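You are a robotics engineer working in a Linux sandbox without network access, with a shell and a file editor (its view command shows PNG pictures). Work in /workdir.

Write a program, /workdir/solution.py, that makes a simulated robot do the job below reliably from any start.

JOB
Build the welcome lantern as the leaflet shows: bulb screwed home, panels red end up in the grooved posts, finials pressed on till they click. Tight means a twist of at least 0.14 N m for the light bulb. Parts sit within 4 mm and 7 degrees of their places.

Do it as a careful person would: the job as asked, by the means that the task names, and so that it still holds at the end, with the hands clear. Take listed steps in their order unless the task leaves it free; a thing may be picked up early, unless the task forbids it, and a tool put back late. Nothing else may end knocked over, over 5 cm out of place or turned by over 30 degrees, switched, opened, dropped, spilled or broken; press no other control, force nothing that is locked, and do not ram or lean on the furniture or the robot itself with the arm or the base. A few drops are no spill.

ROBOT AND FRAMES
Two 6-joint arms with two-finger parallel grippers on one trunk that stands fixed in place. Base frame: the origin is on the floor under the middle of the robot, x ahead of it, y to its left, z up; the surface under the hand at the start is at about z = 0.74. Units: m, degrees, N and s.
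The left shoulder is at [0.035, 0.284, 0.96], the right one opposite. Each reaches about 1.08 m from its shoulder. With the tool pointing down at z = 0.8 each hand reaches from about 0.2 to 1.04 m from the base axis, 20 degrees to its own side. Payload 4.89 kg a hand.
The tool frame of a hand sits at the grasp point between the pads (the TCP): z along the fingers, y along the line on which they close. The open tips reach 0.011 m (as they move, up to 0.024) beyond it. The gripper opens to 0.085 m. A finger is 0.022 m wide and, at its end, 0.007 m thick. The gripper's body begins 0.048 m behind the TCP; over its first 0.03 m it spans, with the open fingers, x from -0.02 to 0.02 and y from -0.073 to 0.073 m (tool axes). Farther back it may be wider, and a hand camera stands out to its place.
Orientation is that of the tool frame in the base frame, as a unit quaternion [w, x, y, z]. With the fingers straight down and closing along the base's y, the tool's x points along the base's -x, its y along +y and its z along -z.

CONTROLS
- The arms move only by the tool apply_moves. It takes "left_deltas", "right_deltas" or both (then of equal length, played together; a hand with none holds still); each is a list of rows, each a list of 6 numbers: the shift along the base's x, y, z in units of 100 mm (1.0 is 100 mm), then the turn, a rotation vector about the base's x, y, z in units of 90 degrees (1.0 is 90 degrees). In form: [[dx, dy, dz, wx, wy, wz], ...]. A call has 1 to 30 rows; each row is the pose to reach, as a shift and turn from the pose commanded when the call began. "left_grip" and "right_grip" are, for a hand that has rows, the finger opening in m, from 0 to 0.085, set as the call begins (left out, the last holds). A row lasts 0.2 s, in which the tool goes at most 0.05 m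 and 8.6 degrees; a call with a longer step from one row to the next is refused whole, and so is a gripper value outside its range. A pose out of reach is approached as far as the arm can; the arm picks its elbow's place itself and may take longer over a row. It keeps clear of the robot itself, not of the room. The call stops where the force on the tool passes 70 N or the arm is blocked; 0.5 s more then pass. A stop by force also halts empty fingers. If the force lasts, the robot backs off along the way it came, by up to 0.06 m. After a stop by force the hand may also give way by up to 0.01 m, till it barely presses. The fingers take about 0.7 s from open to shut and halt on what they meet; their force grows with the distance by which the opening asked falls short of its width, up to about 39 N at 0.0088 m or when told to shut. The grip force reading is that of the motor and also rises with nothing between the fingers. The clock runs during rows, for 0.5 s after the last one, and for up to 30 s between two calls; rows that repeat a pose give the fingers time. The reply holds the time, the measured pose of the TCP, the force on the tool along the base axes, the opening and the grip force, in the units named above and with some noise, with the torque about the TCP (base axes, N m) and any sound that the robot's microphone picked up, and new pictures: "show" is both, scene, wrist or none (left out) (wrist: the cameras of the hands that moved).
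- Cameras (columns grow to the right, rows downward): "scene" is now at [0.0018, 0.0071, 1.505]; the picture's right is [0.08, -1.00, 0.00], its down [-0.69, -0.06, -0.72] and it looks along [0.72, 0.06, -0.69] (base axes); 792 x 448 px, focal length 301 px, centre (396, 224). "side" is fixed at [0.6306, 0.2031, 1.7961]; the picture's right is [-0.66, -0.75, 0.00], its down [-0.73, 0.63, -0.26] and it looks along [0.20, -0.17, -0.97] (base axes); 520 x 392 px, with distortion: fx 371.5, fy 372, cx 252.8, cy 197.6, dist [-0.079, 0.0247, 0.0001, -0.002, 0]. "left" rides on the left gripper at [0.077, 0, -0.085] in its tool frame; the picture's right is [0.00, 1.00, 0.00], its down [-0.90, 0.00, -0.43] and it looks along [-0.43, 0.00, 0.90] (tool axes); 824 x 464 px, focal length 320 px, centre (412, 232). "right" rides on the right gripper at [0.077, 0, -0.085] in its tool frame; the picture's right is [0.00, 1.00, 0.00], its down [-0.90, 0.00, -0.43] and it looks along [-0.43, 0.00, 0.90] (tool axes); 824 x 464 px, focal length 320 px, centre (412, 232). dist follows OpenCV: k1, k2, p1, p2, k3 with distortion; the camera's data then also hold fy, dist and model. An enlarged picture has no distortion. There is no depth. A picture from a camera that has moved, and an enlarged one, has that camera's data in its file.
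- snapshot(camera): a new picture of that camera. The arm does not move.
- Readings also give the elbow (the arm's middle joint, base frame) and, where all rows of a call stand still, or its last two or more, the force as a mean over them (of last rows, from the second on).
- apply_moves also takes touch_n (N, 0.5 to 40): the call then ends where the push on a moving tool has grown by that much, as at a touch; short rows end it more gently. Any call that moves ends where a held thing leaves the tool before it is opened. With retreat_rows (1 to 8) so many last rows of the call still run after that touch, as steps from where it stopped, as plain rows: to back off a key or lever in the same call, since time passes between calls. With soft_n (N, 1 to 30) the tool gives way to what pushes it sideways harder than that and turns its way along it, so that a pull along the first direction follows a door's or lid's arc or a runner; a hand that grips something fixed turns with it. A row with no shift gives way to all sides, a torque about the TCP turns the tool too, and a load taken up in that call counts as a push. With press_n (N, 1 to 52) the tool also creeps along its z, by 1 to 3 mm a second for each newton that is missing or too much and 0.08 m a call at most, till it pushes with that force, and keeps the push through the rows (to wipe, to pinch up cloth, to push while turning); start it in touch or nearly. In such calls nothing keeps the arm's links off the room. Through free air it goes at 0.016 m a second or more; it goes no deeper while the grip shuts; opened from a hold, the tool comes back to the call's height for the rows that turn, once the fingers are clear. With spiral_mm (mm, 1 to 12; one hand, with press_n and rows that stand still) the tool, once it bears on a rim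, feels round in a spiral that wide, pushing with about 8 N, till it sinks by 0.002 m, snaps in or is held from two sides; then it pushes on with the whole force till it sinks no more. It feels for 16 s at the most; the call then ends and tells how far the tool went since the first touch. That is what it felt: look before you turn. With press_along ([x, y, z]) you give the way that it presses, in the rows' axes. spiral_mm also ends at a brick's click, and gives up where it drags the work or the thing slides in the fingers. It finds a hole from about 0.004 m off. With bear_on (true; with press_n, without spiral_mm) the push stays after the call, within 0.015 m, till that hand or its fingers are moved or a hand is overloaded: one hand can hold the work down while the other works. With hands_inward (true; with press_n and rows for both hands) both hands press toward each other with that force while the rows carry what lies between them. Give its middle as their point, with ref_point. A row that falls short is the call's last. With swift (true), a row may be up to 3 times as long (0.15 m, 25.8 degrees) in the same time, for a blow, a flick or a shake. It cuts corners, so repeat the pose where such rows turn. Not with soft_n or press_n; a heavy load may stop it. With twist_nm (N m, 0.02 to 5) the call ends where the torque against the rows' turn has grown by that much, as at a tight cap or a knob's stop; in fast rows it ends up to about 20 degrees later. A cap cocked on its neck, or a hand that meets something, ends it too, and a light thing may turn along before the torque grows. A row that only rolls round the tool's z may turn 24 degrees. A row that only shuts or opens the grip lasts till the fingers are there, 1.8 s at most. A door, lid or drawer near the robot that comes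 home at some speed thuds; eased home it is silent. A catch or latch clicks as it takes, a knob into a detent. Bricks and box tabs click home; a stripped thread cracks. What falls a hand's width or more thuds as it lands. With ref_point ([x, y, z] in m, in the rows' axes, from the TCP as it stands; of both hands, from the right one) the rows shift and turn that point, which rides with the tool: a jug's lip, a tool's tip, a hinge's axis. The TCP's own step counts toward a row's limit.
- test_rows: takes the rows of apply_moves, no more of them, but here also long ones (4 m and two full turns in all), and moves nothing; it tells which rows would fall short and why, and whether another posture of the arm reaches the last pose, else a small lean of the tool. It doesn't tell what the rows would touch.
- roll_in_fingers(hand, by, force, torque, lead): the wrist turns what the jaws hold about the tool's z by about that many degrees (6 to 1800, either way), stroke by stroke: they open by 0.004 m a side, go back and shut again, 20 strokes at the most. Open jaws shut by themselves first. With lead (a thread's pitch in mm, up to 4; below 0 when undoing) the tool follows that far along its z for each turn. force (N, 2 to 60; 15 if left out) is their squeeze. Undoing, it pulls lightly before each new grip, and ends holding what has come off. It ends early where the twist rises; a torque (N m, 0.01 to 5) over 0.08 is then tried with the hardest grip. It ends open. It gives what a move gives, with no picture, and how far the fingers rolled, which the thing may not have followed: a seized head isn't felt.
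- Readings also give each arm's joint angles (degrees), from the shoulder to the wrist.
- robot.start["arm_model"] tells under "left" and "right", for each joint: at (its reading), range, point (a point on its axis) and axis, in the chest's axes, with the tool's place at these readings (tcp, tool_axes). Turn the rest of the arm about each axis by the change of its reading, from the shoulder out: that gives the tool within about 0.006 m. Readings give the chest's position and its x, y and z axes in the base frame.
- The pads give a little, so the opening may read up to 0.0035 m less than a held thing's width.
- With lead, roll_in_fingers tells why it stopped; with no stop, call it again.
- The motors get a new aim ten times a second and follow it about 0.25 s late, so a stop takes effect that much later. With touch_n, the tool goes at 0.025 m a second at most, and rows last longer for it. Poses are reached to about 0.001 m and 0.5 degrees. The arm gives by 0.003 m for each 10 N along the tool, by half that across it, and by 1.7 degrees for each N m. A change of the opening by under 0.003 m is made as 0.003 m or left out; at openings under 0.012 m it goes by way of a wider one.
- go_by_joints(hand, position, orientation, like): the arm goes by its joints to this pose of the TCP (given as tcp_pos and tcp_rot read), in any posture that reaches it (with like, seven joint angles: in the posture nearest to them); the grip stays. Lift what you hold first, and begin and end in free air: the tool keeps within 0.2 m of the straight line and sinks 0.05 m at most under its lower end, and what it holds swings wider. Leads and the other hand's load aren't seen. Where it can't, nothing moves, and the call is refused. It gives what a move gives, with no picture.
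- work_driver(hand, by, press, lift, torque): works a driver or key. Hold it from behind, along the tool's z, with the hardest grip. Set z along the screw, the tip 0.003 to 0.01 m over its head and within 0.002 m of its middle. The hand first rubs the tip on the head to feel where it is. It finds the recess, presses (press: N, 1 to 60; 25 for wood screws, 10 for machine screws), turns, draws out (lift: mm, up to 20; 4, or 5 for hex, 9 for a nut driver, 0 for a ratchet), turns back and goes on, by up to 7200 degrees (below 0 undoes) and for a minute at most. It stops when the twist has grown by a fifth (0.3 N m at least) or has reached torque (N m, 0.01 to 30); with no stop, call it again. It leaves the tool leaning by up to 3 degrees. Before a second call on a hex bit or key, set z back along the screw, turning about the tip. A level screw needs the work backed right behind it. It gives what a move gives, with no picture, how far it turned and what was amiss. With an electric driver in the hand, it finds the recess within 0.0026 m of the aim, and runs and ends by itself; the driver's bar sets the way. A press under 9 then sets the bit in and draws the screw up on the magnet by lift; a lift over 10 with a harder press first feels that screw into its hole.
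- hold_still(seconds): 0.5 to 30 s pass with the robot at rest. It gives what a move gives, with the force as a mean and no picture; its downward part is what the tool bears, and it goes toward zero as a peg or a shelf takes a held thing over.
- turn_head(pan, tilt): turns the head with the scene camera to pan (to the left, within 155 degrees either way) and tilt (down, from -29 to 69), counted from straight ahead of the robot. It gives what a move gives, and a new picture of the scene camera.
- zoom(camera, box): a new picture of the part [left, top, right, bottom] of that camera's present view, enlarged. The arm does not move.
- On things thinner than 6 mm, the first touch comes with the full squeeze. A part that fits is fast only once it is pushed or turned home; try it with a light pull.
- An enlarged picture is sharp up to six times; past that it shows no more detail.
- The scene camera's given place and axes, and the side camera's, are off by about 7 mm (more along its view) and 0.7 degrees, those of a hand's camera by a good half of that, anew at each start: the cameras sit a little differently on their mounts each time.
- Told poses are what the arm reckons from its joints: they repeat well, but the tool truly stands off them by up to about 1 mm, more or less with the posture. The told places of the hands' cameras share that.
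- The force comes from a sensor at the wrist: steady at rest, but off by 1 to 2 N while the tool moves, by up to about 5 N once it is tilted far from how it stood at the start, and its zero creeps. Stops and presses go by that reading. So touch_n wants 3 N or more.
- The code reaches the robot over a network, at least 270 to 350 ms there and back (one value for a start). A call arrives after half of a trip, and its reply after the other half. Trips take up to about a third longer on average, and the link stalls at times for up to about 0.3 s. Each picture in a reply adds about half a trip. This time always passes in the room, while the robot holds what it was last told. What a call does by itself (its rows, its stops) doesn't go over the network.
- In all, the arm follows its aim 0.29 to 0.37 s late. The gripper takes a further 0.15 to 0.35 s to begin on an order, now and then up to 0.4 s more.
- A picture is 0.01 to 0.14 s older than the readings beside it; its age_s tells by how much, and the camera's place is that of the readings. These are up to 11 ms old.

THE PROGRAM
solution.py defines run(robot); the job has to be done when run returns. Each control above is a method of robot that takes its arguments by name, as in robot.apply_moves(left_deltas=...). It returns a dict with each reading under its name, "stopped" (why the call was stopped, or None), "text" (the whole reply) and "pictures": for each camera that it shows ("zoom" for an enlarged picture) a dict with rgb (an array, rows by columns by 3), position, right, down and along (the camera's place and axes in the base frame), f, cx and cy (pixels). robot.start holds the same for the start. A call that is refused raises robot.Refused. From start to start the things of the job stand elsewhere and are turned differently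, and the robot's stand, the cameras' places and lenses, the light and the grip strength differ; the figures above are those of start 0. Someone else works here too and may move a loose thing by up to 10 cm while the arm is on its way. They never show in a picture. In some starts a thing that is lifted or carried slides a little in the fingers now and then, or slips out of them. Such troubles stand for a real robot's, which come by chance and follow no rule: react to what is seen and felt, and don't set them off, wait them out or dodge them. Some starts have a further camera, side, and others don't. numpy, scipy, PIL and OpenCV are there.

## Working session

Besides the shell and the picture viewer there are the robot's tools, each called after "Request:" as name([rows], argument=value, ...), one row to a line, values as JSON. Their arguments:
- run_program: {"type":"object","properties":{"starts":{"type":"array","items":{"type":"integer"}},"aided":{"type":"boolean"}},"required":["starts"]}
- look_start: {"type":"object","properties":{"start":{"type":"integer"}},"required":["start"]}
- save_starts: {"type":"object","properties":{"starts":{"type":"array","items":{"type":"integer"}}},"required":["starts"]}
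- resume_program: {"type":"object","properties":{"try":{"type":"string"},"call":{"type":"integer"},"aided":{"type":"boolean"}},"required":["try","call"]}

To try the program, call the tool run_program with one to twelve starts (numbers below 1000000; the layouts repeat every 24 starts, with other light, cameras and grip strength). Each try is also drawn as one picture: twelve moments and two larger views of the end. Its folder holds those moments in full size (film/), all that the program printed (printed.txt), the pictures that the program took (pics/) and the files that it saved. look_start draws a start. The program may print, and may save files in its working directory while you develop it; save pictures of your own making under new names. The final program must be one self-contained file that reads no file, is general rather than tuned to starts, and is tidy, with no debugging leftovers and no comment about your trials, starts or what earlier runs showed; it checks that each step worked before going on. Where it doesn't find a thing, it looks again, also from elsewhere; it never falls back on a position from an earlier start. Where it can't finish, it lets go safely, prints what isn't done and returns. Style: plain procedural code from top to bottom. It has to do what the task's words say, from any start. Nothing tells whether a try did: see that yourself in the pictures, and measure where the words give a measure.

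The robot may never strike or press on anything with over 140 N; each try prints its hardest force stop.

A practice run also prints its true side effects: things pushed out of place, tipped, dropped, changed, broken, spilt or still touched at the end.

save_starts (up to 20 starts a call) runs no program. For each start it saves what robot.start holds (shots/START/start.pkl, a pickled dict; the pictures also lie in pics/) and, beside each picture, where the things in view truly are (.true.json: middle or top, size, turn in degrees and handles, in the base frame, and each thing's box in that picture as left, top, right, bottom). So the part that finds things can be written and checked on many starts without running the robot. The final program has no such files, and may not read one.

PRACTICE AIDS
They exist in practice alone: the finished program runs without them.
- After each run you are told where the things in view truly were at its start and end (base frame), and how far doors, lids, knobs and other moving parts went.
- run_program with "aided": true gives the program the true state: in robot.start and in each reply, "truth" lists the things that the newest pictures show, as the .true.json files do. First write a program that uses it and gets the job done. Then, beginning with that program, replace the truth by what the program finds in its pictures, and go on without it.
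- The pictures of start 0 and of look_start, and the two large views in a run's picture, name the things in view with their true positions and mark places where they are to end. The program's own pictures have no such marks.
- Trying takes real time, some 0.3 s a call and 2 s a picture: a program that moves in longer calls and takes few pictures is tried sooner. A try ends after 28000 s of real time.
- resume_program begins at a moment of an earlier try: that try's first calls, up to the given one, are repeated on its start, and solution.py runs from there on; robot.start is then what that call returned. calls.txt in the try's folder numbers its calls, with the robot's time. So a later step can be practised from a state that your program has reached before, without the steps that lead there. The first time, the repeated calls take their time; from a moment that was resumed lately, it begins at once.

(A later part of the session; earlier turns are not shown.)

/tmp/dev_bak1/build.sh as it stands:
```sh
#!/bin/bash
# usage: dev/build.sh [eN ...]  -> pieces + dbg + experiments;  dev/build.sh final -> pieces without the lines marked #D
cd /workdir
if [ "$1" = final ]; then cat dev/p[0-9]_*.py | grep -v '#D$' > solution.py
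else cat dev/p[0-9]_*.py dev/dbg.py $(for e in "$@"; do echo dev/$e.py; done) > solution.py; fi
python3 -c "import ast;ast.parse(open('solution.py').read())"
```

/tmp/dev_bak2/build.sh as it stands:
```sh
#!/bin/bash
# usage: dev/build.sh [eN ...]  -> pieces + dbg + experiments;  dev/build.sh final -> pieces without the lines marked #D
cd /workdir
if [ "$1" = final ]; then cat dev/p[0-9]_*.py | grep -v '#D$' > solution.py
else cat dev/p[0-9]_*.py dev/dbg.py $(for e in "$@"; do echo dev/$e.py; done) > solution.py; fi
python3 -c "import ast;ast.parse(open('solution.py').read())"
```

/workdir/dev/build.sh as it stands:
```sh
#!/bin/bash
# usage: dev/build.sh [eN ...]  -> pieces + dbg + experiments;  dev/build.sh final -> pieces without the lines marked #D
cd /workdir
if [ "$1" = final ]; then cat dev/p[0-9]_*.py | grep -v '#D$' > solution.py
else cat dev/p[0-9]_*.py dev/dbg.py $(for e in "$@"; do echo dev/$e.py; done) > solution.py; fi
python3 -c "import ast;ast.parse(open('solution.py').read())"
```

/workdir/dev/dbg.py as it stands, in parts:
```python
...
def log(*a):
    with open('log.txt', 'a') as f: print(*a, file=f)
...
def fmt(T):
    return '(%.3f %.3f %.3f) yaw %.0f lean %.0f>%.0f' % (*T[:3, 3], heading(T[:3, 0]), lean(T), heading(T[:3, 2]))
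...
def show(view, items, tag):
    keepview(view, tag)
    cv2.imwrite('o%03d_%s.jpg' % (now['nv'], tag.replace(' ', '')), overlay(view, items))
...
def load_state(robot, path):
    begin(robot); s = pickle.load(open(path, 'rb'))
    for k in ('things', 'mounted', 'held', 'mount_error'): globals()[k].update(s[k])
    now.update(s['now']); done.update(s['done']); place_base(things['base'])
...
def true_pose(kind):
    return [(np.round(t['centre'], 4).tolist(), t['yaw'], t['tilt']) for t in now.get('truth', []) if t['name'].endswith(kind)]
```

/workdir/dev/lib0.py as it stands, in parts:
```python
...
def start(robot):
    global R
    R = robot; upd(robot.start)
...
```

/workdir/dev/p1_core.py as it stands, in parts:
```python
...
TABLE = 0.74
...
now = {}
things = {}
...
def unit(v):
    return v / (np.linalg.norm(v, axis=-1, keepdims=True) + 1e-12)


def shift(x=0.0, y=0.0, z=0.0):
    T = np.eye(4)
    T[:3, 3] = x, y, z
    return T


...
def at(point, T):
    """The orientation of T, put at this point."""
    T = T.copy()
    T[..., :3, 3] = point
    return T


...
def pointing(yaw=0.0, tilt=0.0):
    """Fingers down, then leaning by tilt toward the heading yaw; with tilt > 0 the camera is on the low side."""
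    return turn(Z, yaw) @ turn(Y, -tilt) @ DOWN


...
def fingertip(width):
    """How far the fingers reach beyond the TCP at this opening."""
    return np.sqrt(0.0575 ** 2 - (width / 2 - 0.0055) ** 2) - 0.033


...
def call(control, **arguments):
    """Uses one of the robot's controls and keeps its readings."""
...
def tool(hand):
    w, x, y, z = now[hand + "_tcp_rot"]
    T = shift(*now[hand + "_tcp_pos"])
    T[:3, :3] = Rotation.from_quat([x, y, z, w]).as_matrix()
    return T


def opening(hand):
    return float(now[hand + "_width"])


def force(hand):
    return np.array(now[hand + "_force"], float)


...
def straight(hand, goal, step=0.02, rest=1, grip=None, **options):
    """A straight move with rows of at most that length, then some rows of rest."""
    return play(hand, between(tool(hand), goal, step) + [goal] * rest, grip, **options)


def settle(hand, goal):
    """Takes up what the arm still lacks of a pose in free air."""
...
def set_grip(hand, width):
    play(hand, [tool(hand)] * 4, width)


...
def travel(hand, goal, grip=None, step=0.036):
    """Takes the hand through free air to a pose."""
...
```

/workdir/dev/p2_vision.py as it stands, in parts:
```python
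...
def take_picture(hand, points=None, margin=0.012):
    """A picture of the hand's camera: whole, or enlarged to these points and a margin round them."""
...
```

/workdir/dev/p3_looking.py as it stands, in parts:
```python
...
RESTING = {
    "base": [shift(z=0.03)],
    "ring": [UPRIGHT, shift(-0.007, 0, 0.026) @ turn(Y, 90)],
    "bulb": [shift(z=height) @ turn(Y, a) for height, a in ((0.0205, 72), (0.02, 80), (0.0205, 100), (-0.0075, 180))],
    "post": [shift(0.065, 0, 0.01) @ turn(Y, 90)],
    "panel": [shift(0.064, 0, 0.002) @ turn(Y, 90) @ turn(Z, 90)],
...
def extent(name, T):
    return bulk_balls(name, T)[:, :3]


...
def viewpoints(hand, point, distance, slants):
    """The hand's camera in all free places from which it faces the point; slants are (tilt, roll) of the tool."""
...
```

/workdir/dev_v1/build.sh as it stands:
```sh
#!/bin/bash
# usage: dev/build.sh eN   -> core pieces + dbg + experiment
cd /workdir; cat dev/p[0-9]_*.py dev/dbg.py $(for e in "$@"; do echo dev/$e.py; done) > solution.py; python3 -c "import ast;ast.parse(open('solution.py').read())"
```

View /workdir/runs/027_start72/o011_examinebulb.jpg

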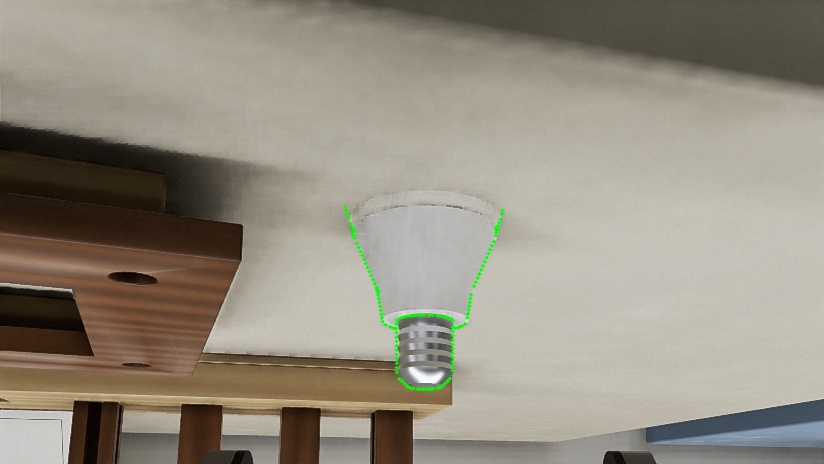

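```bash
cd /workdir && grep -n "RESTING" -A12 dev/p4_finding.py | head -40; cat dev/e15.py; for s in 72 73 74 75 76 77 78 79 80 81 82 83; do echo == $s; grep -n -i "drop.*bulb\|SLIP bulb" -A3 runs/024_start$s/log.txt | cut -c1-200 | head -8; done; grep -l "SLIP bulb" runs/*/log.txt
```

```text
202:        for spot, rest in itertools.product(spots, [RESTING[kind][0], UPRIGHT, None]):
203-            poses = np.tile(UPRIGHT, (900, 1, 1))
204-            poses[:, :3, :3] = Rotation.random(900, chance).as_matrix() if rest is None else (
205-                Rotation.from_euler("z", chance.uniform(0, 2 * np.pi, (900, 1))).as_matrix() @ rest[:3, :3])
206-            poses = at(spot - placed(poses, marks)[np.arange(900), chance.integers(len(marks), size=900)], poses)
207-            tilt = 12 * (rest is None)
208-            T, value = improve(kind, merit, poses, np.array([size / 6 + 0.006] * 3 + [tilt, tilt, 12]), 16)
209-            yield T, value - (0.05 if rest is None else 0.025), True
210-
211-
212-def candidates(kind, views, anyhow):
213-    """Likely poses of a thing, best first, as (pose, merit, whether it rests otherwise than in a seat or on the table)."""
214-    colours = likeness(kind, views)
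--
222:    for rank, rest in enumerate(RESTING[kind][:1] if kind == "frame" and not anyhow else RESTING[kind]):
223-        for spot in hot_spots(kind, colour, views, [apply(rest, marks[0] / 1000)[2]], 5):
224-            T, value = improve(kind, merit, np.array([shift(*spot[:2], TABLE) @ S @ rest for S in SPINS]), level)
225-            found.append((T, value - 0.03 * rank, False))
226-    if anyhow:
227-        found += stray_poses(kind, views, merit)
228-    return sorted(found, key=lambda f: -f[1])
229-
230-
231-def find(name, views, anyhow):
232-    """The likeliest pose of a thing, or None. For large things and lost ones the edges have a say beside the colours."""
233-    kind = kind_of(name)
234-    found = [f for f in candidates(kind, views, anyhow) if f[1] > (0.27 if anyhow else 0.35)]
# practice: the fingers are opened on purpose somewhere in a carry
DROP = {'panel': 0.6, 'post': 0.35, 'frame': 0.5, 'bulb': 0.3, 'ring': 0.3, 'finial': 0.1}
_play, _pick_up = play, pick_up
def pick_up(hand, name, grip):
    rng = now.setdefault('rng', np.random.default_rng(int(now['robot'].start['left_tcp_pos'][0] * 1e4) + int(now['robot'].start['right_tcp_pos'][1] * -1e4)))
    first = name not in now.setdefault('had', set()); now['had'].add(name)
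    now['doom'] = int(rng.integers(3, 34)) if first and rng.random() < DROP.get(kind_of(name), 0) else None
    _pick_up(hand, name, grip)
def play(hand, poses, grip=None, **options):
    k = now.get('doom')
    if hand not in held or k is None or 'touch_n' in options or len(poses) < 4:
        if 'touch_n' in options and hand in held: now['doom'] = None
        return _play(hand, poses, grip, **options)
    if k >= len(poses) - 1:
        now['doom'] = max(k - len(poses), 1); return _play(hand, poses, grip, **options)
    _play(hand, poses[:k], grip); now['doom'] = None
    name, g = held.pop(hand); log('DROPPED', name, 'at', fmt(tool(hand) @ g))
    _play(hand, poses[k:k + 4], opening(hand) + 0.012)
    raise Trouble(f'the {kind_of(name)} was dropped for practice')
== 72
83:DROPPED bulb at (0.694 0.410 0.791) yaw -168 lean 73>-173
84-TROUBLE bulb the bulb was dropped for practice
85-STATE 118 314.9
86-===== search 314.9
== 73
66:DROPPED bulb at (0.781 0.391 0.865) yaw 180 lean 72>176
67-TROUBLE base the bulb was dropped for practice
68-STATE 77 226.4
69-===== search 226.4
== 74
== 75
== 76
103:DROPPED bulb at (0.833 0.011 0.913) yaw -55 lean 52>-116
104-      > apply_moves 423.9 None ['heard: thud']
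105-TROUBLE bulb the bulb was dropped for practice
106-STATE 161 431.8
== 77
87:DROPPED bulb at (0.770 0.015 0.867) yaw -53 lean 35>-117
88-      > apply_moves 344.9 None ['heard: thud']
89-TROUBLE bulb the bulb was dropped for practice
90-STATE 137 352.5
== 78
== 79
61:DROPPED bulb at (0.669 0.069 0.788) yaw 92 lean 72>89
62-TROUBLE base the bulb was dropped for practice
63-STATE 60 192.2
64-===== search 192.2
== 80
== 81
== 82
86:DROPPED bulb at (0.975 0.037 0.787) yaw -146 lean 72>-162
87-TROUBLE bulb the bulb was dropped for practice
88-STATE 128 319.3
89-===== search 319.3
== 83
```

```bash
cd /workdir && cat dev/dbg.py; cat dev/ed.py
```

```text
# ---- development only
import pickle, time
def log(*a):
    with open('log.txt', 'a') as f: print(*a, file=f)
def rep(h, tag=''):
    log(tag, 't', now['t'], 'pos', now[h + '_tcp_pos'], 'F', now[h + '_force'], 'T', now[h + '_torque'], 'w', now[h + '_width'], 'gf', now[h + '_grip_force'], [l for l in now['text'].split('\n') if not l.startswith(('left_', 'right_', 't:', 'chest', 'head', 'left joints', 'right joints'))])
def truth(name):
    return [(t['centre'], t['yaw'], t['tilt']) for t in now.get('truth', []) if name in t['name']]
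def begin(robot):
    now['robot'] = robot; now.update(robot.start)
def keep(name, reply):
    for k, p in reply['pictures'].items():
        q = dict(p); q['rgb'] = cv2.imencode('.png', p['rgb'])[1]
        pickle.dump(dict(q, truth=reply.get('truth')), open(f'{name}_{k}.pkl', 'wb'))
def overlay(view, items):
    im = np.clip(view['rgb'][..., ::-1], 0, 255).astype(np.uint8).copy()
    for name, T in items:
        pts, _ = outline(view, name, T)
        for u in project(view, apply(T, pts)):
            cv2.circle(im, tuple(int(a) for a in np.round((u - 0.5) * 16)), 18, (0, 255, 0), -1, cv2.LINE_AA, 4)
    return im
def fmt(T):
    return '(%.3f %.3f %.3f) yaw %.0f lean %.0f>%.0f' % (*T[:3, 3], heading(T[:3, 0]), lean(T), heading(T[:3, 2]))
def keepview(view, tag):
    now['nv'] = now.get('nv', 0) + 1
    v = {k: x for k, x in view.items() if k not in ('tone', 'rgb') and isinstance(k, str)}
    v['jpg'] = cv2.imencode('.png', view['rgb'].astype(np.uint8))[1]; v['truth'] = now.get('truth'); v['held'] = dict(held)
    pickle.dump(v, open('v%03d_%s.pkl' % (now['nv'], tag.replace(' ', '')), 'wb'))
def show(view, items, tag):
    keepview(view, tag)
    cv2.imwrite('o%03d_%s.jpg' % (now['nv'], tag.replace(' ', '')), overlay(view, items))
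def scene(P, k=6):
    c = now['scam']; d = np.array(P) - c['position']; z = d @ c['along']
    u, v = 396 + c['f'] * (d @ c['right']) / z, 224 + c['f'] * (d @ c['down']) / z
    call('zoom', camera='scene', box=[float(a) for a in (u - 396 / k, v - 224 / k, u + 396 / k, v + 224 / k)])
K0 = {'left': [0, -.0013, .003, -.0033, -.0019, -.0039], 'right': [-.0002, -.00302, -.00622, .00132, .00065, .00348]}
def cal0():
    for h, k in K0.items(): mount_error[h] = nudge(np.r_[k[:3], -np.degrees(k[3:])])
def nearest_truth(name, T, views=None):
    c = [t for t in (sum((v.get('truth') or [] for v in views), []) if views else now.get('truth') or []) if t['name'].endswith(kind_of(name))]
    if not c: return ''
    m = apply(T, {'post': (0, 0, -.064), 'bulb': (0, 0, -.0145), 'base': (0, 0, -.002)}.get(kind_of(name), BULK[kind_of(name)][0][0]))
    t = min(c, key=lambda t: np.linalg.norm(np.array(t['centre']) - m))
    return 'err %s yaw %s tilt %s' % (((m - t['centre']) * 1000).round().astype(int), int(t['yaw']), t['tilt'])
def note(tag, hand, view, items, share):
    view = dict(view, around=dict(view['around'], **dict(items)))
    show(view, items, tag)
    log('%3d t%4.0f' % (now['nv'], now['t']), tag, hand, fmt(items[0][1]) if items else '', 'share %.2f' % share, nearest_truth(*items[0]) if items else '')
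RESUME = None
def save_state(tag):
    pickle.dump(dict(things=things, mounted=mounted, held=held, mount_error=mount_error, done=done, t=now['t'],
                     now={k: now[k] for k in ('table', 'table top', 'turn', 'taken from', 'held width', 't grip', 'base was') if k in now}), open(f'state_{tag}.pkl', 'wb'))
def load_state(robot, path):
    begin(robot); s = pickle.load(open(path, 'rb'))
    for k in ('things', 'mounted', 'held', 'mount_error'): globals()[k].update(s[k])
    now.update(s['now']); done.update(s['done']); place_base(things['base'])
_call, _come_clear = call, come_clear
def call(control, **a):
    reply = _call(control, **a); now['ncall'] = now.get('ncall', 0) + 1; return reply
def come_clear():
    _come_clear(); call('hold_still', seconds=0.5); save_state(now['ncall']); log('STATE', now['ncall'], now['t'])
def true_pose(kind):
    return [(np.round(t['centre'], 4).tolist(), t['yaw'], t['tilt']) for t in now.get('truth', []) if t['name'].endswith(kind)]
def sub(f,a,b,n=1):
    f=f if '/' in f else __import__('glob').glob(f'/workdir/dev/{f}_*.py')[0]
    s=open(f).read(); assert s.count(a)>=1,(f,a); open(f,'w').write(s.replace(a,b,n))
def redef(f,name,text):
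    """replace a top-level function (or append it after another one when name is 'after X')"""
    import re
    f=__import__('glob').glob(f'/workdir/dev/{f}_*.py')[0]; s=open(f).read()
    after=name.startswith('after '); name=name.split()[-1]
    m=re.search(r'^def '+name+r'\(.*?(?=\n\n\n|\Z)',s,re.S|re.M); assert m,name
    new=(m.group(0).rstrip('\n')+'\n\n\n' if after else '')+text.strip('\n')
    rest=s[m.end():]
    if not text.strip(): rest=rest[3:]
    open(f,'w').write(s[:m.start()]+new+(rest or '\n'))
```

```bash
cd /workdir && cat dev/p3_looking.py | sed -n 1,276p
```

```text
# ---------------------------------------------------------------- looking at one thing

UPRIGHT = np.eye(4)
STEEP, SLANTED = ((-13, 0), (10, 0)), ((25, 0), (38, 0))
# How each kind rests on the table, at heading zero; the usual way comes first (the frame lies on a spacer).
RESTING = {
    "base": [shift(z=0.03)],
    "ring": [UPRIGHT, shift(-0.007, 0, 0.026) @ turn(Y, 90)],
    "bulb": [shift(z=height) @ turn(Y, a) for height, a in ((0.0205, 72), (0.02, 80), (0.0205, 100), (-0.0075, 180))],
    "post": [shift(0.065, 0, 0.01) @ turn(Y, 90)],
    "panel": [shift(0.064, 0, 0.002) @ turn(Y, 90) @ turn(Z, 90)],
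    "frame": [shift(z=0.022), shift(z=0.008)],
    "finial": [shift(-0.012, 0, 0.0083) @ turn(Y, 84), UPRIGHT],
    "post rack": [UPRIGHT],
    "panel rack": [UPRIGHT],
    "leaflet": [turn(Y, 29)],
}
# Parts that may roll every way between the pads, and the height on their axis at which they are held.
BELLY = {"bulb": 0, "finial": 0.0142}


def extent(name, T):
    return bulk_balls(name, T)[:, :3]


def middle(name, T):
    return apply(T, BULK[kind_of(name)][0][0])


def viewpoints(hand, point, distance, slants):
    """The hand's camera in all free places from which it faces the point; slants are (tilt, roll) of the tool."""
    for far in (distance, 1.3 * distance, 1.7 * distance):
        back = shift(0.233 * far - 0.077, 0, 0.085 - 0.972 * far)
        poses = np.array([at(point, pointing(yaw, tilt)) @ turn(Z, roll) @ back
                          for tilt, roll in slants for yaw in range(-170, 180, 20)])
        poses = poses[within_reach(posture(hand, poses), ARM_SPAN - 0.01)]
        if len(poses):
            poses = poses[clearance(hand, posture(hand, poses), 0.085) > 0.03]
        if len(poses) > 2:
            break
    if not len(poses):
        raise Trouble("there is no place to look from")
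    return [camera_at(hand, T) for T in poses]


def in_sight(camera, name, T):
    """The share of the part's outline that the camera would see."""
    return len(outline(camera, name, T, 40)[0]) / 40


def look_from_elsewhere(hand, name, T, views, slants=STEEP + SLANTED, margin=0.015):
    """A picture of the part from the viewpoint close at hand that adds most to the views taken so far."""
    point, points = middle(name, T), extent(name, T)

    def merit(camera):
        sight = unit(camera["told"][:3, 3] - point)
        change = [min(np.linalg.norm(sight - unit(v["told"][:3, 3] - point)), 0.6)
                  + min(apart(camera["tool"], v["tool"])[1], 90) / 250 for v in views]
        sides = min(*abs(sight @ T[:3, :2]), 0.5) if kind_of(name) == "post" and views else 0
        return (min(change, default=3 * sight[2]) + 2 * sides + in_sight(camera, name, T)
                - apart(camera["tool"], tool(hand))[1] / 600)

    cameras = viewpoints(hand, point, 0.2 + np.ptp(points, axis=0).max() / 2, slants)
    travel(hand, max(cameras, key=merit)["tool"], 0.085)
    return take_picture(hand, points, margin)


def calibrate(hand):
    """Finds how the hand's camera really sits on its mount, from pictures of the base at differing slants."""
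    park(OTHER[hand])
    views, B = [], things["base"]
    for slant in ((0, 0), (35, 0), (30, 90), (35, 180), (30, -90), (20, 0)):
        try:
            view = look_from_elsewhere(hand, "base", B, views, [slant], 0.02)
        except Trouble:
            continue
        sight = unit(B[:3, 3] - view["pose"][:3, 3])
        guesses = [shift(*sight * d) @ turn_about(B, a) for a in (0, -3, 3, -6, 6) for d in np.arange(-0.024, 0.025, 0.006)]
        view["base"], share = best_fit("base", guesses, [view], UPRIGHT, (0.02, 0.02, 0.02, 1, 1, 8), (X, Y), 0.025)
        log('  cal view', hand, round(share, 2)) #D
        if share > 0.6:
            views.append(view)
    if len(views) < 4:
        raise Trouble("the base is not where it was seen")

    def posed(values):
        error = nudge(values[:6])
        return ({"base": turn_about(shift(*values[6:8]) @ B, values[8])},
                [dict(view, pose=view["told"] @ error) for view in views])

    spread = np.array([0.008] * 3 + [0.4] * 3 + [0.02, 0.02, 5])

    def misses(x):
        poses, cameras = posed(x * spread)
        return np.concatenate([x] + [(project(camera, extent("base", poses["base"])[::9])
                                      - project(view, extent("base", view["base"])[::9])).ravel()
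                                     for camera, view in zip(cameras, views)])

    first = least_squares(misses, np.zeros(9), loss="soft_l1").x * spread
    values, shares = adjust(["base"], views, lambda v: posed(first + v), spread / 3, (5, 3, 3))
    log('calibrated', hand, len(views), (first + values).round(4).tolist(), shares) #D
    if shares["base"] < 0.65:
        raise Trouble("the pictures of the base do not agree")
    mount_error[hand] = nudge((first + values)[:6])
    things.update(posed(first + values)[0])


def turn_about(T, degrees, point=None):
    """T, turned about the upright through the point (its own origin if none is given)."""
    point = T[:3, 3] if point is None else point
    return shift(*point) @ turn(Z, degrees) @ shift(*-point) @ T


def lookalikes(name, T, askew=False):
    """Poses that colours hardly tell from T: a panel's lean, an upturned bulb, a post's ends and, with askew, its roll."""
    kind = kind_of(name)
    if kind == "panel" and lean(T) < 6:
        return [at(T[:3, 3], turn(Z, heading(T[:3, 0])) @ turn(X, a)) for a in (0, -2.7, 2.7)]
    if kind == "bulb":
        return [T, shift(*T[:2, 3], TABLE) @ RESTING[kind][-1]]
    if kind != "post":
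        return [T]
    ends = [UPRIGHT] if lean(T) < 10 else [UPRIGHT, shift(z=-0.065) @ turn(X, 180) @ shift(z=0.065)]
    return [T @ U @ turn(Z, a) for U in ends for a in range(0, 90, 18 if askew else 90)]


def groove_marks(view, name, T):
    """For each of the post's four sides, how much darker its middle is than its flanks; nan where it is not seen."""
    marks = np.full(4, np.nan)
    view = dict(view, around=dict(view["around"], **{name: T}))
    for side in range(4):
        S = T @ turn(Z, 90 * side)
        rows = np.array([[apply(S, (0.01, y, z)) for z in np.linspace(-0.105, -0.008, 16)]
                         for y in (-0.0063, 0.0063, -0.0018, -0.0006, 0.0006, 0.0018)])
        pixels = project(view, rows)
        seen = ((pixels > 2) & (pixels < view["size"] - 2)).all((0, 2))
        seen &= ~hidden(view, rows.reshape(-1, 3)).reshape(6, -1).any(0)
        sight = unit(view["pose"][:3, 3] - rows[0, 8]) @ S[:3, :3]
        if sight[0] > max(0.2, 0.5 * abs(sight[1])) and seen.sum() > 3:
            tones = np.log(sample(view["tone"], pixels).sum(2)[:, seen])
            marks[side] = np.median(tones[:2].min(0) - tones[2:], axis=1).max()
    return marks


def read_grooves(name, T, views):
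    """The post's pose, turned so that its x and y axes point out of the grooves; and whether that is clear."""
    marks = np.array([groove_marks(view, name, T) for view in views])
    said = np.nan_to_num(np.clip((marks - 0.17) / 0.14, -1, 1)).sum(0)
    x, y = said[0] - said[2], said[1] - said[3]
    log('      grooves', marks.round(2).tolist(), round(x, 2), round(y, 2)) #D
    return T @ turn(Z, heading(np.where([x < 0, y < 0], -1, 1)) - 45), min(abs(x), abs(y)) > 0.6


def examine(name, views):
    """Measures a loose part anew from all of these views. Tells whether they leave no doubt about its pose."""
    kind, T = kind_of(name), things[name]
    guesses = [turn_about(U, a, middle(name, T)) for U in lookalikes(name, T) for a in (0, -5, 5)]
    if kind in ("finial", "bulb") and len(views) < 3:
        guesses += [turn_about(T, a, middle(name, T)) for a in range(12, 360, 12)]
        spot = shift(*middle(name, T)[:2], TABLE)
        guesses += [spot @ turn(Z, a) @ R for R in RESTING[kind] for a in range(0, 360 if round(lean(R)) % 180 else 1, 12)]
    starts = likely_poses(name, guesses, views, (X, Y), 0.012, 5)
    T, share = max((refine(name, U, views, UPRIGHT, (0.004, 0.004, 0, 0, 0, 6), (12, 7, 4, 3, 3)) for U in starts),
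                   key=lambda fit: fit[1])
    sure = len(views) > 1
    if sure:
        tried = [(T, (5, 3, 3))] + [(U, (16, 11, 7, 5, 3, 3)) for U in starts[:3]]
        U, better = max((refine(name, U, views, UPRIGHT, [0.004] * 3 + [12] * 3, radii) for U, radii in tried),
                        key=lambda fit: fit[1])
        T = U if better > share + 0.04 else T
        if kind == "post":
            T, sure = read_grooves(name, T, views)
        share = refine(name, T, views[-1:], UPRIGHT, [0.0005] * 3 + [0] * 3, (4, 3))[1]
    note('examine ' + name, views[-1]['hand'], views[-1], [(name, T)], share) #D
    if share < (0.5 if sure else 0.25):
        doubted.append((name, things.pop(name)))
        raise Trouble(f"the {kind} is not where it was seen")
    things[name] = T
    return sure


def inspect(hand, name):
    """Looks at a loose part from above and from aside, and at a post till its grooves are clear."""
    park(OTHER[hand])
    views = []
    for _ in range(4):
        views.append(look_from_elsewhere(hand, name, things[name], views))
        if examine(name, views):
            return views
    raise Trouble("the grooves of a post cannot be made out")


def watch(hand):
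    """Brings the other hand's camera to where it sees the held part, as far as may be along the line of the grip."""
    name, grip = held[hand]
    T = tool(hand) @ grip
    point = (middle(name, T) + things["base"][:3, 3] + 0.05 * Z) / 2

    def merit(camera):
        sight = unit(camera["told"][:3, 3] - middle(name, T))
        squarely = min(abs(sight @ tool(hand)[:3, 1]), 0.4 if kind_of(name) in ("finial", "ring") else 0.7)
        return (squarely + 1.5 * in_sight(camera, name, T) + 0.7 * in_sight(camera, "base", things["base"])
                - 0.1 * strain(OTHER[hand], camera["tool"])[0] - apart(camera["tool"], tool(OTHER[hand]))[1] / 900)

    cameras = viewpoints(OTHER[hand], point, 0.37, ((32, 0), (44, 0), (56, 0)))
    with contextlib.suppress(InTheWay):
        travel(OTHER[hand], max(cameras, key=merit)["tool"], 0.085)


def fit_base(view, span=0.005):
    B = things["base"]
    return best_fit("base", [turn_about(B, a) for a in (0, -1.5, 1.5)], [view], UPRIGHT,
                    (0.003, 0.003, 0.001, 0, 0, 2), (X, Y), span, 2)


def onto_pin(B, finial, views):
    """The lantern's pose, shifted by as much as the pin under the held finial stands off its place."""
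    place = min((B @ poses[0] for poses in PLACES["finial"]), key=lambda T: apart(T, finial)[0])
    views = [dict(view, around={"finial": finial, "frame": B @ mounted["frame"][1]}) for view in views]
    pin, share = best_fit("pin", [place], views, UPRIGHT, (0.0015, 0.0015, 0.0003, 0, 0, 0), (X, Y), 0.002, 1)
    log('    pin', (difference(place, pin)[0] * 1000).round(1), round(share, 2)); now['pin'] = pin #D
    return shift(*difference(place, pin)[0][:2]) @ B if share > 0.4 else B


def fit_held(hand, views):
    """From pictures of the held part and of the lantern by both cameras: the poses of both, and how well they fit."""
    name, grip = held[hand]
    F = tool(hand)
    (theirs, their_share), (own, own_share) = fit_base(views[2]), fit_base(views[3])
    offset = own[:3, 3] - theirs[:3, 3]
    if min(their_share, own_share) < 0.5 or np.linalg.norm(offset) > 0.004:
        own, offset = own if own_share > their_share else theirs, np.zeros(3)
    B = at(own[:3, 3] * [1, 1, 0] + things["base"][2, 3] * Z, own)

    def cameras(change):
        return [dict(view, pose=shift(*(offset + change) * (view["hand"] != hand)) @ view["pose"],
                     around=dict(view["around"], base=B)) for view in views]

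    pivot = F @ shift(z=0.012)
    seats_in_hand, spread = [grip], [0.003, 0.0005, 0.003, 0.5, 3, 0.7]
    if kind_of(name) in BELLY:
        belly, sideways = shift(z=BELLY[kind_of(name)]), unit(np.cross(grip[1, :3], Z))
        seats_in_hand = [grip @ belly @ turn(sideways, a) @ inv(belly) for a in (0, -5, 5, -10, 10, -15, 15)]
        spread = [0.003, 0.001, 0.003, 3, 3, 3]
    guesses = [pivot @ turn(Y, a) @ inv(pivot) @ F @ G for a in sorted(range(-36, 37, 3), key=abs) for G in seats_in_hand]
    found, _ = best_fit(name, guesses, cameras(0)[:2], F, spread, (F[:3, 0], F[:3, 2]), 0.009, 3 + len(guesses) // 40)

    def posed(values):
        return ({"base": turn_about(shift(*values[6:8]) @ B, values[8]),
                 name: pivot @ nudge(values[:6]) @ inv(pivot) @ found}, cameras(values[9:]))

    values, shares = adjust(["base", name], views, posed, spread + [0.001, 0.001, 1] + [0.0008] * 3, (5, 3, 3))
    poses, cameras = posed(values)
    now['fit'] = (cameras, (offset + values[9:]) * 1000, own_share, their_share) #D
    if kind_of(name) == "finial":
        poses["base"] = onto_pin(poses["base"], poses[name], cameras[:2])
    return poses, shares


def measure_held(hand):
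    """Measures, with both hands' cameras, how the part sits in the fingers and where the lantern stands."""
    name, grip = held[hand]
    lantern = np.vstack([extent(part, things[part]) for part in ["base", *mounted]])
    views = [take_picture(h, points) for points in (extent(name, tool(hand) @ grip), lantern) for h in (OTHER[hand], hand)]
    poses, shares = fit_held(hand, views)
    for camera in now['fit'][0][1:]: show(dict(camera, around=dict(camera['around'], **poses)), poses.items(), 'held ' + name) #D
    note('held ' + name, OTHER[hand], now['fit'][0][0], [(n, poses[n]) for n in (name, 'base')], shares[name]) #D
    d, w = difference(grip, inv(tool(hand)) @ poses[name]); log('    in-hand', (d * 1000).round(1), w.round(1), 'base', (difference(things['base'], poses['base'])[0] * 1000).round(1)[:2], 'cam', now['fit'][1].round(1), 'share %.2f' % shares['base']) #D
    if shares["base"] < 0.45:
        now["base in doubt"] = True
        raise Trouble("the base is not where it was seen")
    place_base(poses["base"])
    if shares[name] > 0.45:
        held[hand] = (name, inv(tool(hand)) @ poses[name])
```

```bash
cd /workdir && sed -n 55,90p runs/024_start79/log.txt | cut -c1-200; sed -n 80,110p runs/024_start82/log.txt | cut -c1-200; grep -n "RESTING =" -A10 dev/p*.py
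```

```text
===== base 128.6
  7 t 152 examine bulb left (0.670 0.069 0.760) yaw 91 lean 72>91 share 0.65 err [ 0 -1  0] yaw -57 tilt 72
  8 t 158 examine bulb left (0.670 0.070 0.760) yaw 89 lean 72>89 share 0.75 err [0 0 0] yaw -57 tilt 72
  9 t 167 examine bulb left (0.670 0.069 0.762) yaw 92 lean 71>89 share 0.84 err [ 0 -1  2] yaw -57 tilt 72
   grip bulb left (0.670 0.068 0.774) yaw -91 lean 8>-91 [0.0017 0.066 ]
   closed on bulb 0.0403 37.0 [-0.2  0.6  0.5] off [-0.0003  0.0001  0.0002]
DROPPED bulb at (0.669 0.069 0.788) yaw 92 lean 72>89
TROUBLE base the bulb was dropped for practice
STATE 60 192.2
===== search 192.2
  found ring (0.684 -0.229 0.740) yaw -45 lean 0>0 merit 0.85 err [2 2 0] yaw 75 tilt 0
  found finial 1 (0.942 -0.028 0.748) yaw -28 lean 84>-28 merit 0.84 err [-3  1  1] yaw 165 tilt 84
  found finial 2 (0.774 -0.229 0.748) yaw 97 lean 84>97 merit 0.82 err [-3  4  1] yaw 123 tilt 84
  found finial 3 (0.623 -0.218 0.740) yaw -5 lean 0>0 merit 0.80 err [ 2 -3  0] yaw -59 tilt 0
  found finial 4 (0.737 -0.355 0.748) yaw 5 lean 84>5 merit 0.79 err [1 3 1] yaw 0 tilt 84
  edge share bulb 0.46
  found bulb (0.666 0.096 0.761) yaw -30 lean 151>63 merit 0.37 err [-8 -7 27] yaw 65 tilt 180
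===== base 235.5
 16 t 250 examine bulb left (0.672 0.099 0.760) yaw -85 lean 72>-85 share 0.48 err [ 0 16  9] yaw 65 tilt 180
 17 t 257 examine bulb left (0.673 0.098 0.760) yaw -73 lean 72>-73 share 0.32 err [-2 15  9] yaw 65 tilt 180
TROUBLE base the bulb is not where it was seen
STATE 81 267.0
===== search 267.0
  found ring (0.683 -0.228 0.740) yaw -180 lean 0>0 merit 0.85 err [1 3 0] yaw 75 tilt 0
  found finial 1 (0.943 -0.029 0.748) yaw -18 lean 84>-18 merit 0.84 err [0 2 1] yaw 165 tilt 84
  found finial 2 (0.782 -0.227 0.748) yaw 125 lean 84>125 merit 0.82 err [0 4 1] yaw 123 tilt 84
  found finial 3 (0.622 -0.217 0.740) yaw -163 lean 0>0 merit 0.80 err [ 1 -2  0] yaw -59 tilt 0
  found finial 4 (0.746 -0.355 0.740) yaw 178 lean 0>0 merit 0.78 err [-2  2  3] yaw 0 tilt 84
  edge share bulb 0.51
  found bulb (0.665 0.093 0.763) yaw 45 lean 16>-104 merit 0.40 err [-5  1  2] yaw 65 tilt 180
===== base 310.4
 24 t 325 examine bulb left (0.667 0.099 0.763) yaw -132 lean 16>78 share 0.48 err [-5 -1  2] yaw 65 tilt 180
 25 t 330 examine bulb left (0.665 0.103 0.760) yaw 132 lean 100>-48 share 0.44 err [-16  18  16] yaw 65 tilt 180
TROUBLE base the bulb is not where it was seen
STATE 102 339.2
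===== search 339.2
===== bulb 274.6
 23 t 284 examine bulb right (0.976 0.037 0.760) yaw -156 lean 72>-156 share 0.55 err [1 2 0] yaw 79 tilt 72
 24 t 288 examine bulb right (0.975 0.036 0.762) yaw -146 lean 72>-161 share 0.82 err [ 0 -1  2] yaw 79 tilt 72
 25 t 293 examine bulb right (0.975 0.037 0.762) yaw -146 lean 72>-161 share 0.75 err [0 0 2] yaw 79 tilt 72
   grip bulb right (0.968 0.035 0.774) yaw 19 lean 38>-161 [0.0009 0.108 ]
   closed on bulb 0.0399 37.7 [ 0.8 -1.1  0.1] off [ 0.0002 -0.0003 -0.0007]
DROPPED bulb at (0.975 0.037 0.787) yaw -146 lean 72>-162
TROUBLE bulb the bulb was dropped for practice
STATE 128 319.3
===== search 319.3
  found finial 1 (0.692 -0.361 0.740) yaw 139 lean 0>0 merit 0.80 err [ 3 -2  0] yaw 96 tilt 0
  found finial 2 (0.727 -0.523 0.748) yaw 96 lean 84>96 merit 0.80 err [ 3 -4  1] yaw -94 tilt 84
  found finial 3 (0.690 -0.288 0.748) yaw -158 lean 84>-158 merit 0.80 err [ 1 -2  1] yaw 38 tilt 84
  found finial 4 (0.694 -0.223 0.748) yaw -26 lean 84>-26 merit 0.79 err [ 1 -1  1] yaw 139 tilt 84
  edge share bulb 0.56
  found bulb (0.931 0.022 0.749) yaw 177 lean 132>-33 merit 0.52 err [-10   5  12] yaw 172 tilt 180
===== bulb 361.6
 32 t 376 examine bulb left (0.932 0.025 0.749) yaw 117 lean 132>-93 share 0.42 err [ 1 13 12] yaw 172 tilt 180
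 33 t 381 examine bulb left (0.933 0.025 0.749) yaw 130 lean 132>-80 share 0.37 err [-1 12 12] yaw 172 tilt 180
TROUBLE bulb the bulb is not where it was seen
STATE 149 391.4
===== search 391.4
  found finial 1 (0.731 -0.498 0.748) yaw -116 lean 84>-116 merit 0.82 err [ 2 -1  1] yaw -94 tilt 84
  found finial 2 (0.697 -0.220 0.748) yaw -40 lean 84>-40 merit 0.81 err [2 0 1] yaw 139 tilt 84
  found finial 3 (0.690 -0.361 0.740) yaw -12 lean 0>0 merit 0.81 err [ 1 -2  0] yaw 96 tilt 0
  found finial 4 (0.673 -0.300 0.748) yaw 56 lean 84>56 merit 0.79 err [1 1 1] yaw 38 tilt 84
  edge share bulb 0.54
  found bulb (0.925 0.024 0.753) yaw 16 lean 135>-53 merit 0.53 err [-13   9  17] yaw 172 tilt 180
===== bulb 432.8
 40 t 447 examine bulb left (0.933 0.026 0.760) yaw -85 lean 72>-85 share 0.43 err [ 0 17  9] yaw 172 tilt 180
 41 t 452 examine bulb left (0.925 0.019 0.762) yaw -160 lean 70>-146 share 0.39 err [ 4  3 10] yaw 172 tilt 180
dev/p3_looking.py:8:RESTING = {
dev/p3_looking.py-9-    "base": [shift(z=0.03)],
dev/p3_looking.py-10-    "ring": [UPRIGHT, shift(-0.007, 0, 0.026) @ turn(Y, 90)],
dev/p3_looking.py-11-    "bulb": [shift(z=height) @ turn(Y, a) for height, a in ((0.0205, 72), (0.02, 80), (0.0205, 100), (-0.0075, 180))],
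dev/p3_looking.py-12-    "post": [shift(0.065, 0, 0.01) @ turn(Y, 90)],
dev/p3_looking.py-13-    "panel": [shift(0.064, 0, 0.002) @ turn(Y, 90) @ turn(Z, 90)],
dev/p3_looking.py-14-    "frame": [shift(z=0.022), shift(z=0.008)],
dev/p3_looking.py-15-    "finial": [shift(-0.012, 0, 0.0083) @ turn(Y, 84), UPRIGHT],
dev/p3_looking.py-16-    "post rack": [UPRIGHT],
dev/p3_looking.py-17-    "panel rack": [UPRIGHT],
dev/p3_looking.py-18-    "leaflet": [turn(Y, 29)],
```

```bash
cd /workdir && grep -h "^SLIP" runs/0{19,24,25}_*/log.txt | cut -c1-100
cat > dev/e17.py <<'E'
# experiment: push the upturned bulb's screw with shut fingertips
def run(robot):
    now.update(robot.start, robot=robot, table=shift(0.45, 0, TABLE))
    load_state(robot, '/workdir/runs/024_start79/state_60.pkl')
    r = call('snapshot', camera='scene'); log(true_pose('bulb'))
    c = np.array(true_pose('bulb')[0][0]); log(c, [(n, fmt(T)) for n, T in things.items()])
    things['bulb'] = shift(c[0], c[1], TABLE) @ RESTING['bulb'][-1]
    hand = 'left'; d = np.array([1., 0, 0])
    def tip(p): return at(p, pointing(0, 0)) @ shift(z=-fingertip(0))
    p0 = np.array([c[0], c[1], TABLE + 0.030]) - d * (0.007 + 0.011 + 0.004)
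    travel(hand, shift(z=0.05) @ tip(p0), 0); set_grip(hand, 0)
    straight(hand, tip(p0), 0.005, touch_n=4)
    other = 'right'
    cams = viewpoints(other, c, 0.3, ((44, 0), (56, 0)))
    travel(other, max(cams, key=lambda k: abs(unit(k['told'][:3, 3] - c)[1]))['tool'], 0.085)
    for k in range(1, 13):
        s = straight(hand, tip(p0 + d * 0.004 * k), 0.002, touch_n=4)
        v = take_picture(other, extent('bulb', things['bulb']), 0.03); show(v, [], 'push')
        log(k, s, force(hand), true_pose('bulb'))
        if s: break
    straight(hand, shift(z=0.05) @ tool(hand), 0.003)
    call('hold_still', seconds=3); v = take_picture(other, extent('bulb', things['bulb']), 0.03); show(v, [], 'end'); log(true_pose('bulb'))
E
dev/build.sh e17
```

```text
SLIP ring at (0.634 -0.237 0.755) yaw 9 lean 0>-121 after 1.7 s
SLIP finial 3 at (0.679 -0.204 0.824) yaw -67 lean 83>-63 after 6.8 s
SLIP finial 3 at (0.762 -0.364 0.841) yaw 0 lean 58>-58 after 4.9 s
SLIP post 1 at (0.765 0.067 1.009) yaw 22 lean 0>-135 after 4.7 s
SLIP post 1 at (0.774 0.258 0.951) yaw -135 lean 0>-124 after 6.7 s
SLIP post 3 at (0.765 0.094 1.085) yaw 41 lean 2>-138 after 5.4 s
SLIP finial 1 at (0.762 -0.268 0.777) yaw 174 lean 85>170 after 4.3 s
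SLIP post 3 at (0.808 0.291 0.944) yaw -43 lean 0>-100 after 5.0 s
SLIP finial 4 at (0.830 0.138 0.925) yaw 22 lean 14>96 after 7.5 s
SLIP panel 4 at (0.815 0.003 1.034) yaw -87 lean 1>74 after 6.8 s
SLIP finial 4 at (0.829 0.035 0.948) yaw -107 lean 0>-64 after 8.6 s
SLIP base at (0.710 0.000 0.791) yaw 171 lean 0>-179 after 5.7 s
SLIP finial 3 at (0.722 -0.520 0.762) yaw 84 lean 84>87 after 1.6 s
SLIP panel 4 at (0.921 -0.269 0.951) yaw -151 lean 3>99 after 4.0 s
```

Request:
resume_program(try="024_start79", call=60, aided=true)

```text
start 79: the program ran to its end; ended at 244 s after 32 calls; force stops 0; side effects: wl bulb does not stay where it was left; picture: runs/029_start79/film.png
truly, at the start (base frame, m): lantern base middle [0.814, -0.088, 0.768], turned 111.0 degrees; brass ring middle [0.682, -0.231, 0.747], turned 75.0 degrees; grooved post middle [0.958, 0.327, 0.828], turned -94.0 degrees; silk panel middle [0.924, -0.279, 0.809], turned -13.0 degrees; grooved post middle [0.955, 0.277, 0.828], turned -4.0 degrees; silk panel middle [0.913, -0.328, 0.809], turned -13.0 degrees; grooved post middle [0.951, 0.227, 0.828], turned -94.0 degrees; silk panel middle [0.902, -0.377, 0.809], turned -13.0 degrees; grooved post middle [0.948, 0.178, 0.828], turned 86.0 degrees; silk panel middle [0.892, -0.42, 0.809], turned -13.0 degrees; top frame middle [0.69, 0.23, 0.758], turned -63.0 degrees; light bulb middle [0.67, 0.056, 0.756], turned -57.0 degrees; brass finial middle [0.775, -0.221, 0.749], turned 123.0 degrees; brass finial middle [0.955, -0.035, 0.749], turned 165.0 degrees; brass finial middle [0.621, -0.215, 0.752], turned -59.0 degrees; brass finial middle [0.748, -0.357, 0.749], turned 0.0 degrees
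truly, at the end (base frame, m): lantern base middle [0.814, -0.088, 0.768], turned 111.0 degrees; brass ring middle [0.682, -0.231, 0.747], turned 75.0 degrees; grooved post middle [0.958, 0.327, 0.828], turned -94.0 degrees; silk panel middle [0.924, -0.279, 0.809], turned -13.0 degrees; grooved post middle [0.955, 0.277, 0.828], turned -4.0 degrees; silk panel middle [0.913, -0.328, 0.809], turned -13.0 degrees; grooved post middle [0.951, 0.227, 0.828], turned -94.0 degrees; silk panel middle [0.902, -0.377, 0.809], turned -13.0 degrees; grooved post middle [0.948, 0.178, 0.828], turned 86.0 degrees; silk panel middle [0.892, -0.42, 0.809], turned -13.0 degrees; top frame middle [0.696, 0.232, 0.758], turned -66.0 degrees; light bulb middle [0.578, 0.265, 0.733], turned 67.0 degrees; brass finial middle [0.775, -0.221, 0.749], turned 123.0 degrees; brass finial middle [0.955, -0.035, 0.749], turned 165.0 degrees; brass finial middle [0.621, -0.215, 0.752], turned -59.0 degrees; brass finial middle [0.748, -0.357, 0.749], turned 0.0 degrees
```

```bash
cd /workdir && cut -c1-300 runs/029_start79/log.txt; ls runs/029_start79; cat dev/mo.py
```

```text
[([0.671, 0.096, 0.747], 65.0, 180)]
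[0.671 0.096 0.747] [('leaflet', '(1.080 -0.063 0.740) yaw -5 lean 29>-5'), ('base', '(0.814 -0.088 0.770) yaw -159 lean 0>0'), ('frame', '(0.689 0.230 0.762) yaw -153 lean 0>0'), ('spacer', '(0.689 0.230 0.740) yaw -153 lean 0>0'), ('panel rack', '(0.909 -0.351 0.740) yaw -13 lean 0>0'), ('panel 1'
1 None [ 0.7 -0.4  0.1] [([0.648, 0.117, 0.732], 65.0, 177)]
2 None [ 0.1  0.2 -0.4] [([0.596, 0.169, 0.733], 65.0, 179)]
3 None [-0.3 -0.5 -0.5] [([0.595, 0.184, 0.732], 66.0, 179)]
4 None [-0.3  0.   0.3] [([0.595, 0.196, 0.732], 67.0, 178)]
5 None [-0.3  0.4  0.7] [([0.595, 0.212, 0.732], 67.0, 177)]
6 None [-0.1 -0.3  0.3] [([0.595, 0.228, 0.732], 68.0, 179)]
7 None [-0.3  0.  -0.3] [([0.595, 0.235, 0.732], 69.0, 180)]
8 None [-0.4  0.   0.1] [([0.594, 0.246, 0.733], 70.0, 180)]
9 None [-0.5 -0.5  0.1] [([0.593, 0.256, 0.733], 69.0, 178)]
10 None [ 0.2  0.  -0.1] [([0.574, 0.256, 0.731], 70.0, 175)]
11 None [-0.4  0.5 -0.2] [([0.575, 0.255, 0.733], 69.0, 178)]
12 None [-0.1 -0.1 -0.4] [([0.576, 0.255, 0.731], 68.0, 176)]
[([0.578, 0.264, 0.733], 67.0, 179)]
calls.txt
film
film.png
log.txt
o001_push.jpg
o002_push.jpg
o003_push.jpg
o004_push.jpg
o005_push.jpg
o006_push.jpg
o007_push.jpg
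o008_push.jpg
o009_push.jpg
o010_push.jpg
o011_push.jpg
o012_push.jpg
o013_end.jpg
pics
printed.txt
solution.py
v001_push.pkl
v002_push.pkl
v003_push.pkl
v004_push.pkl
v005_push.pkl
v006_push.pkl
v007_push.pkl
v008_push.pkl
v009_push.pkl
v010_push.pkl
v011_push.pkl
v012_push.pkl
v013_end.pkl
import sys, cv2, glob, numpy as np
run=sys.argv[1]; ks=list(map(int,sys.argv[2:]))
ims=[cv2.resize(cv2.imread(sorted(glob.glob(f'/workdir/runs/{run}/o{k:03d}_*.jpg'))[0]),(660,372)) for k in ks]
if len(ims)%2: ims.append(ims[0]*0)
cv2.imwrite('/tmp/m.png',np.vstack([np.hstack(ims[i:i+2]) for i in range(0,len(ims),2)]))
```

```bash
cd /workdir && python3 dev/mo.py 029_start79 1 2 && head -70 runs/029_start79/calls.txt | tail -12
```

```text
59 190.8 s apply_moves
60 192.2 s hold_still
61 192.6 s snapshot
62 197.9 s apply_moves
63 199.7 s apply_moves
64 202.9 s apply_moves
65 208.3 s apply_moves
66 210.0 s apply_moves
67 210.4 s zoom
68 212.3 s apply_moves
69 212.6 s zoom
70 214.4 s apply_moves
```

View /tmp/m.png

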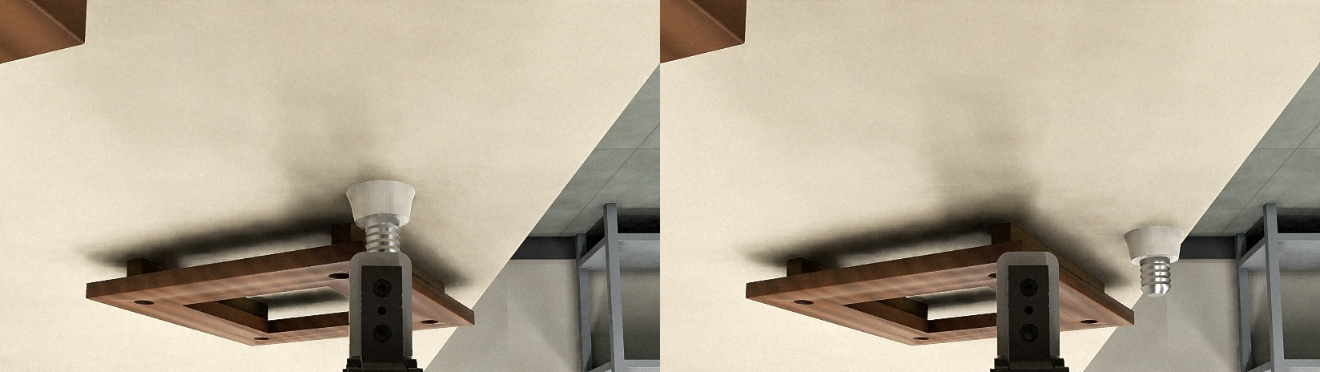

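```bash
cd /workdir
cat > dev/e18.py <<'E'
# experiment: take the upturned bulb from straight above with a light grip
STATES = ['024_start72/state_118', '024_start79/state_60', '024_start82/state_128']
def run(robot):
    now.update(robot.start, robot=robot, table=shift(0.45, 0, TABLE))
    load_state(robot, min((f'/workdir/runs/{s}.pkl' for s in STATES), key=lambda p: abs(pickle.load(open(p, 'rb'))['t'] - robot.start['t'])))
    r = call('snapshot', camera='scene'); log(true_pose('bulb'))
    c = np.array(true_pose('bulb')[0][0])
    things['bulb'] = shift(c[0], c[1], TABLE) @ RESTING['bulb'][-1]
    hand = 'left'
    G = at([c[0], c[1], TABLE + 0.042 - 0.009], pointing(0, 0)) @ shift(z=-fingertip(0.014))
    travel(hand, shift(z=0.05) @ G, 0.024); set_grip(hand, 0.024); settle(hand, shift(z=0.05) @ G)
    other = 'right'
    cams = viewpoints(other, c, 0.3, ((44, 0), (56, 0)))
    travel(other, max(cams, key=lambda k: abs(unit(k['told'][:3, 3] - c)[0]))['tool'], 0.085)
    def look(tag):
        v = take_picture(other, extent('bulb', things['bulb']), 0.05); show(v, [], tag); log(tag, force(hand), opening(hand), fmt(tool(hand)), true_pose('bulb'))
    look('above')
    straight(hand, G, 0.005, touch_n=4); look('round')
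    set_grip(hand, 0.018); look('near')
    set_grip(hand, 0.012); look('shut')
    straight(hand, shift(z=0.05) @ G, 0.005); look('lifted')
E
dev/build.sh e18
```

```text
(no output)
```

Request:
resume_program(try="024_start79", call=60, aided=true)

```text
start 79: the program ran to its end; ended at 224 s after 16 calls; force stops 0; side effects: wl bulb does not stay where it was left; picture: runs/030_start79/film.png
truly, at the start (base frame, m): lantern base middle [0.814, -0.088, 0.768], turned 111.0 degrees; brass ring middle [0.682, -0.231, 0.747], turned 75.0 degrees; grooved post middle [0.958, 0.327, 0.828], turned -94.0 degrees; silk panel middle [0.924, -0.279, 0.809], turned -13.0 degrees; grooved post middle [0.955, 0.277, 0.828], turned -4.0 degrees; silk panel middle [0.913, -0.328, 0.809], turned -13.0 degrees; grooved post middle [0.951, 0.227, 0.828], turned -94.0 degrees; silk panel middle [0.902, -0.377, 0.809], turned -13.0 degrees; grooved post middle [0.948, 0.178, 0.828], turned 86.0 degrees; silk panel middle [0.892, -0.42, 0.809], turned -13.0 degrees; top frame middle [0.69, 0.23, 0.758], turned -63.0 degrees; light bulb middle [0.67, 0.056, 0.756], turned -57.0 degrees; brass finial middle [0.775, -0.221, 0.749], turned 123.0 degrees; brass finial middle [0.955, -0.035, 0.749], turned 165.0 degrees; brass finial middle [0.621, -0.215, 0.752], turned -59.0 degrees; brass finial middle [0.748, -0.357, 0.749], turned 0.0 degrees
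truly, at the end (base frame, m): lantern base middle [0.814, -0.088, 0.768], turned 111.0 degrees; brass ring middle [0.682, -0.231, 0.747], turned 75.0 degrees; grooved post middle [0.958, 0.327, 0.828], turned -94.0 degrees; silk panel middle [0.924, -0.279, 0.809], turned -13.0 degrees; grooved post middle [0.955, 0.277, 0.828], turned -4.0 degrees; silk panel middle [0.913, -0.328, 0.809], turned -13.0 degrees; grooved post middle [0.951, 0.227, 0.828], turned -94.0 degrees; silk panel middle [0.902, -0.377, 0.809], turned -13.0 degrees; grooved post middle [0.948, 0.178, 0.828], turned 86.0 degrees; silk panel middle [0.892, -0.42, 0.809], turned -13.0 degrees; top frame middle [0.69, 0.23, 0.758], turned -63.0 degrees; light bulb middle [0.596, 0.179, 0.733], turned 66.0 degrees; brass finial middle [0.775, -0.221, 0.749], turned 123.0 degrees; brass finial middle [0.955, -0.035, 0.749], turned 165.0 degrees; brass finial middle [0.621, -0.215, 0.752], turned -59.0 degrees; brass finial middle [0.748, -0.357, 0.749], turned 0.0 degrees
```

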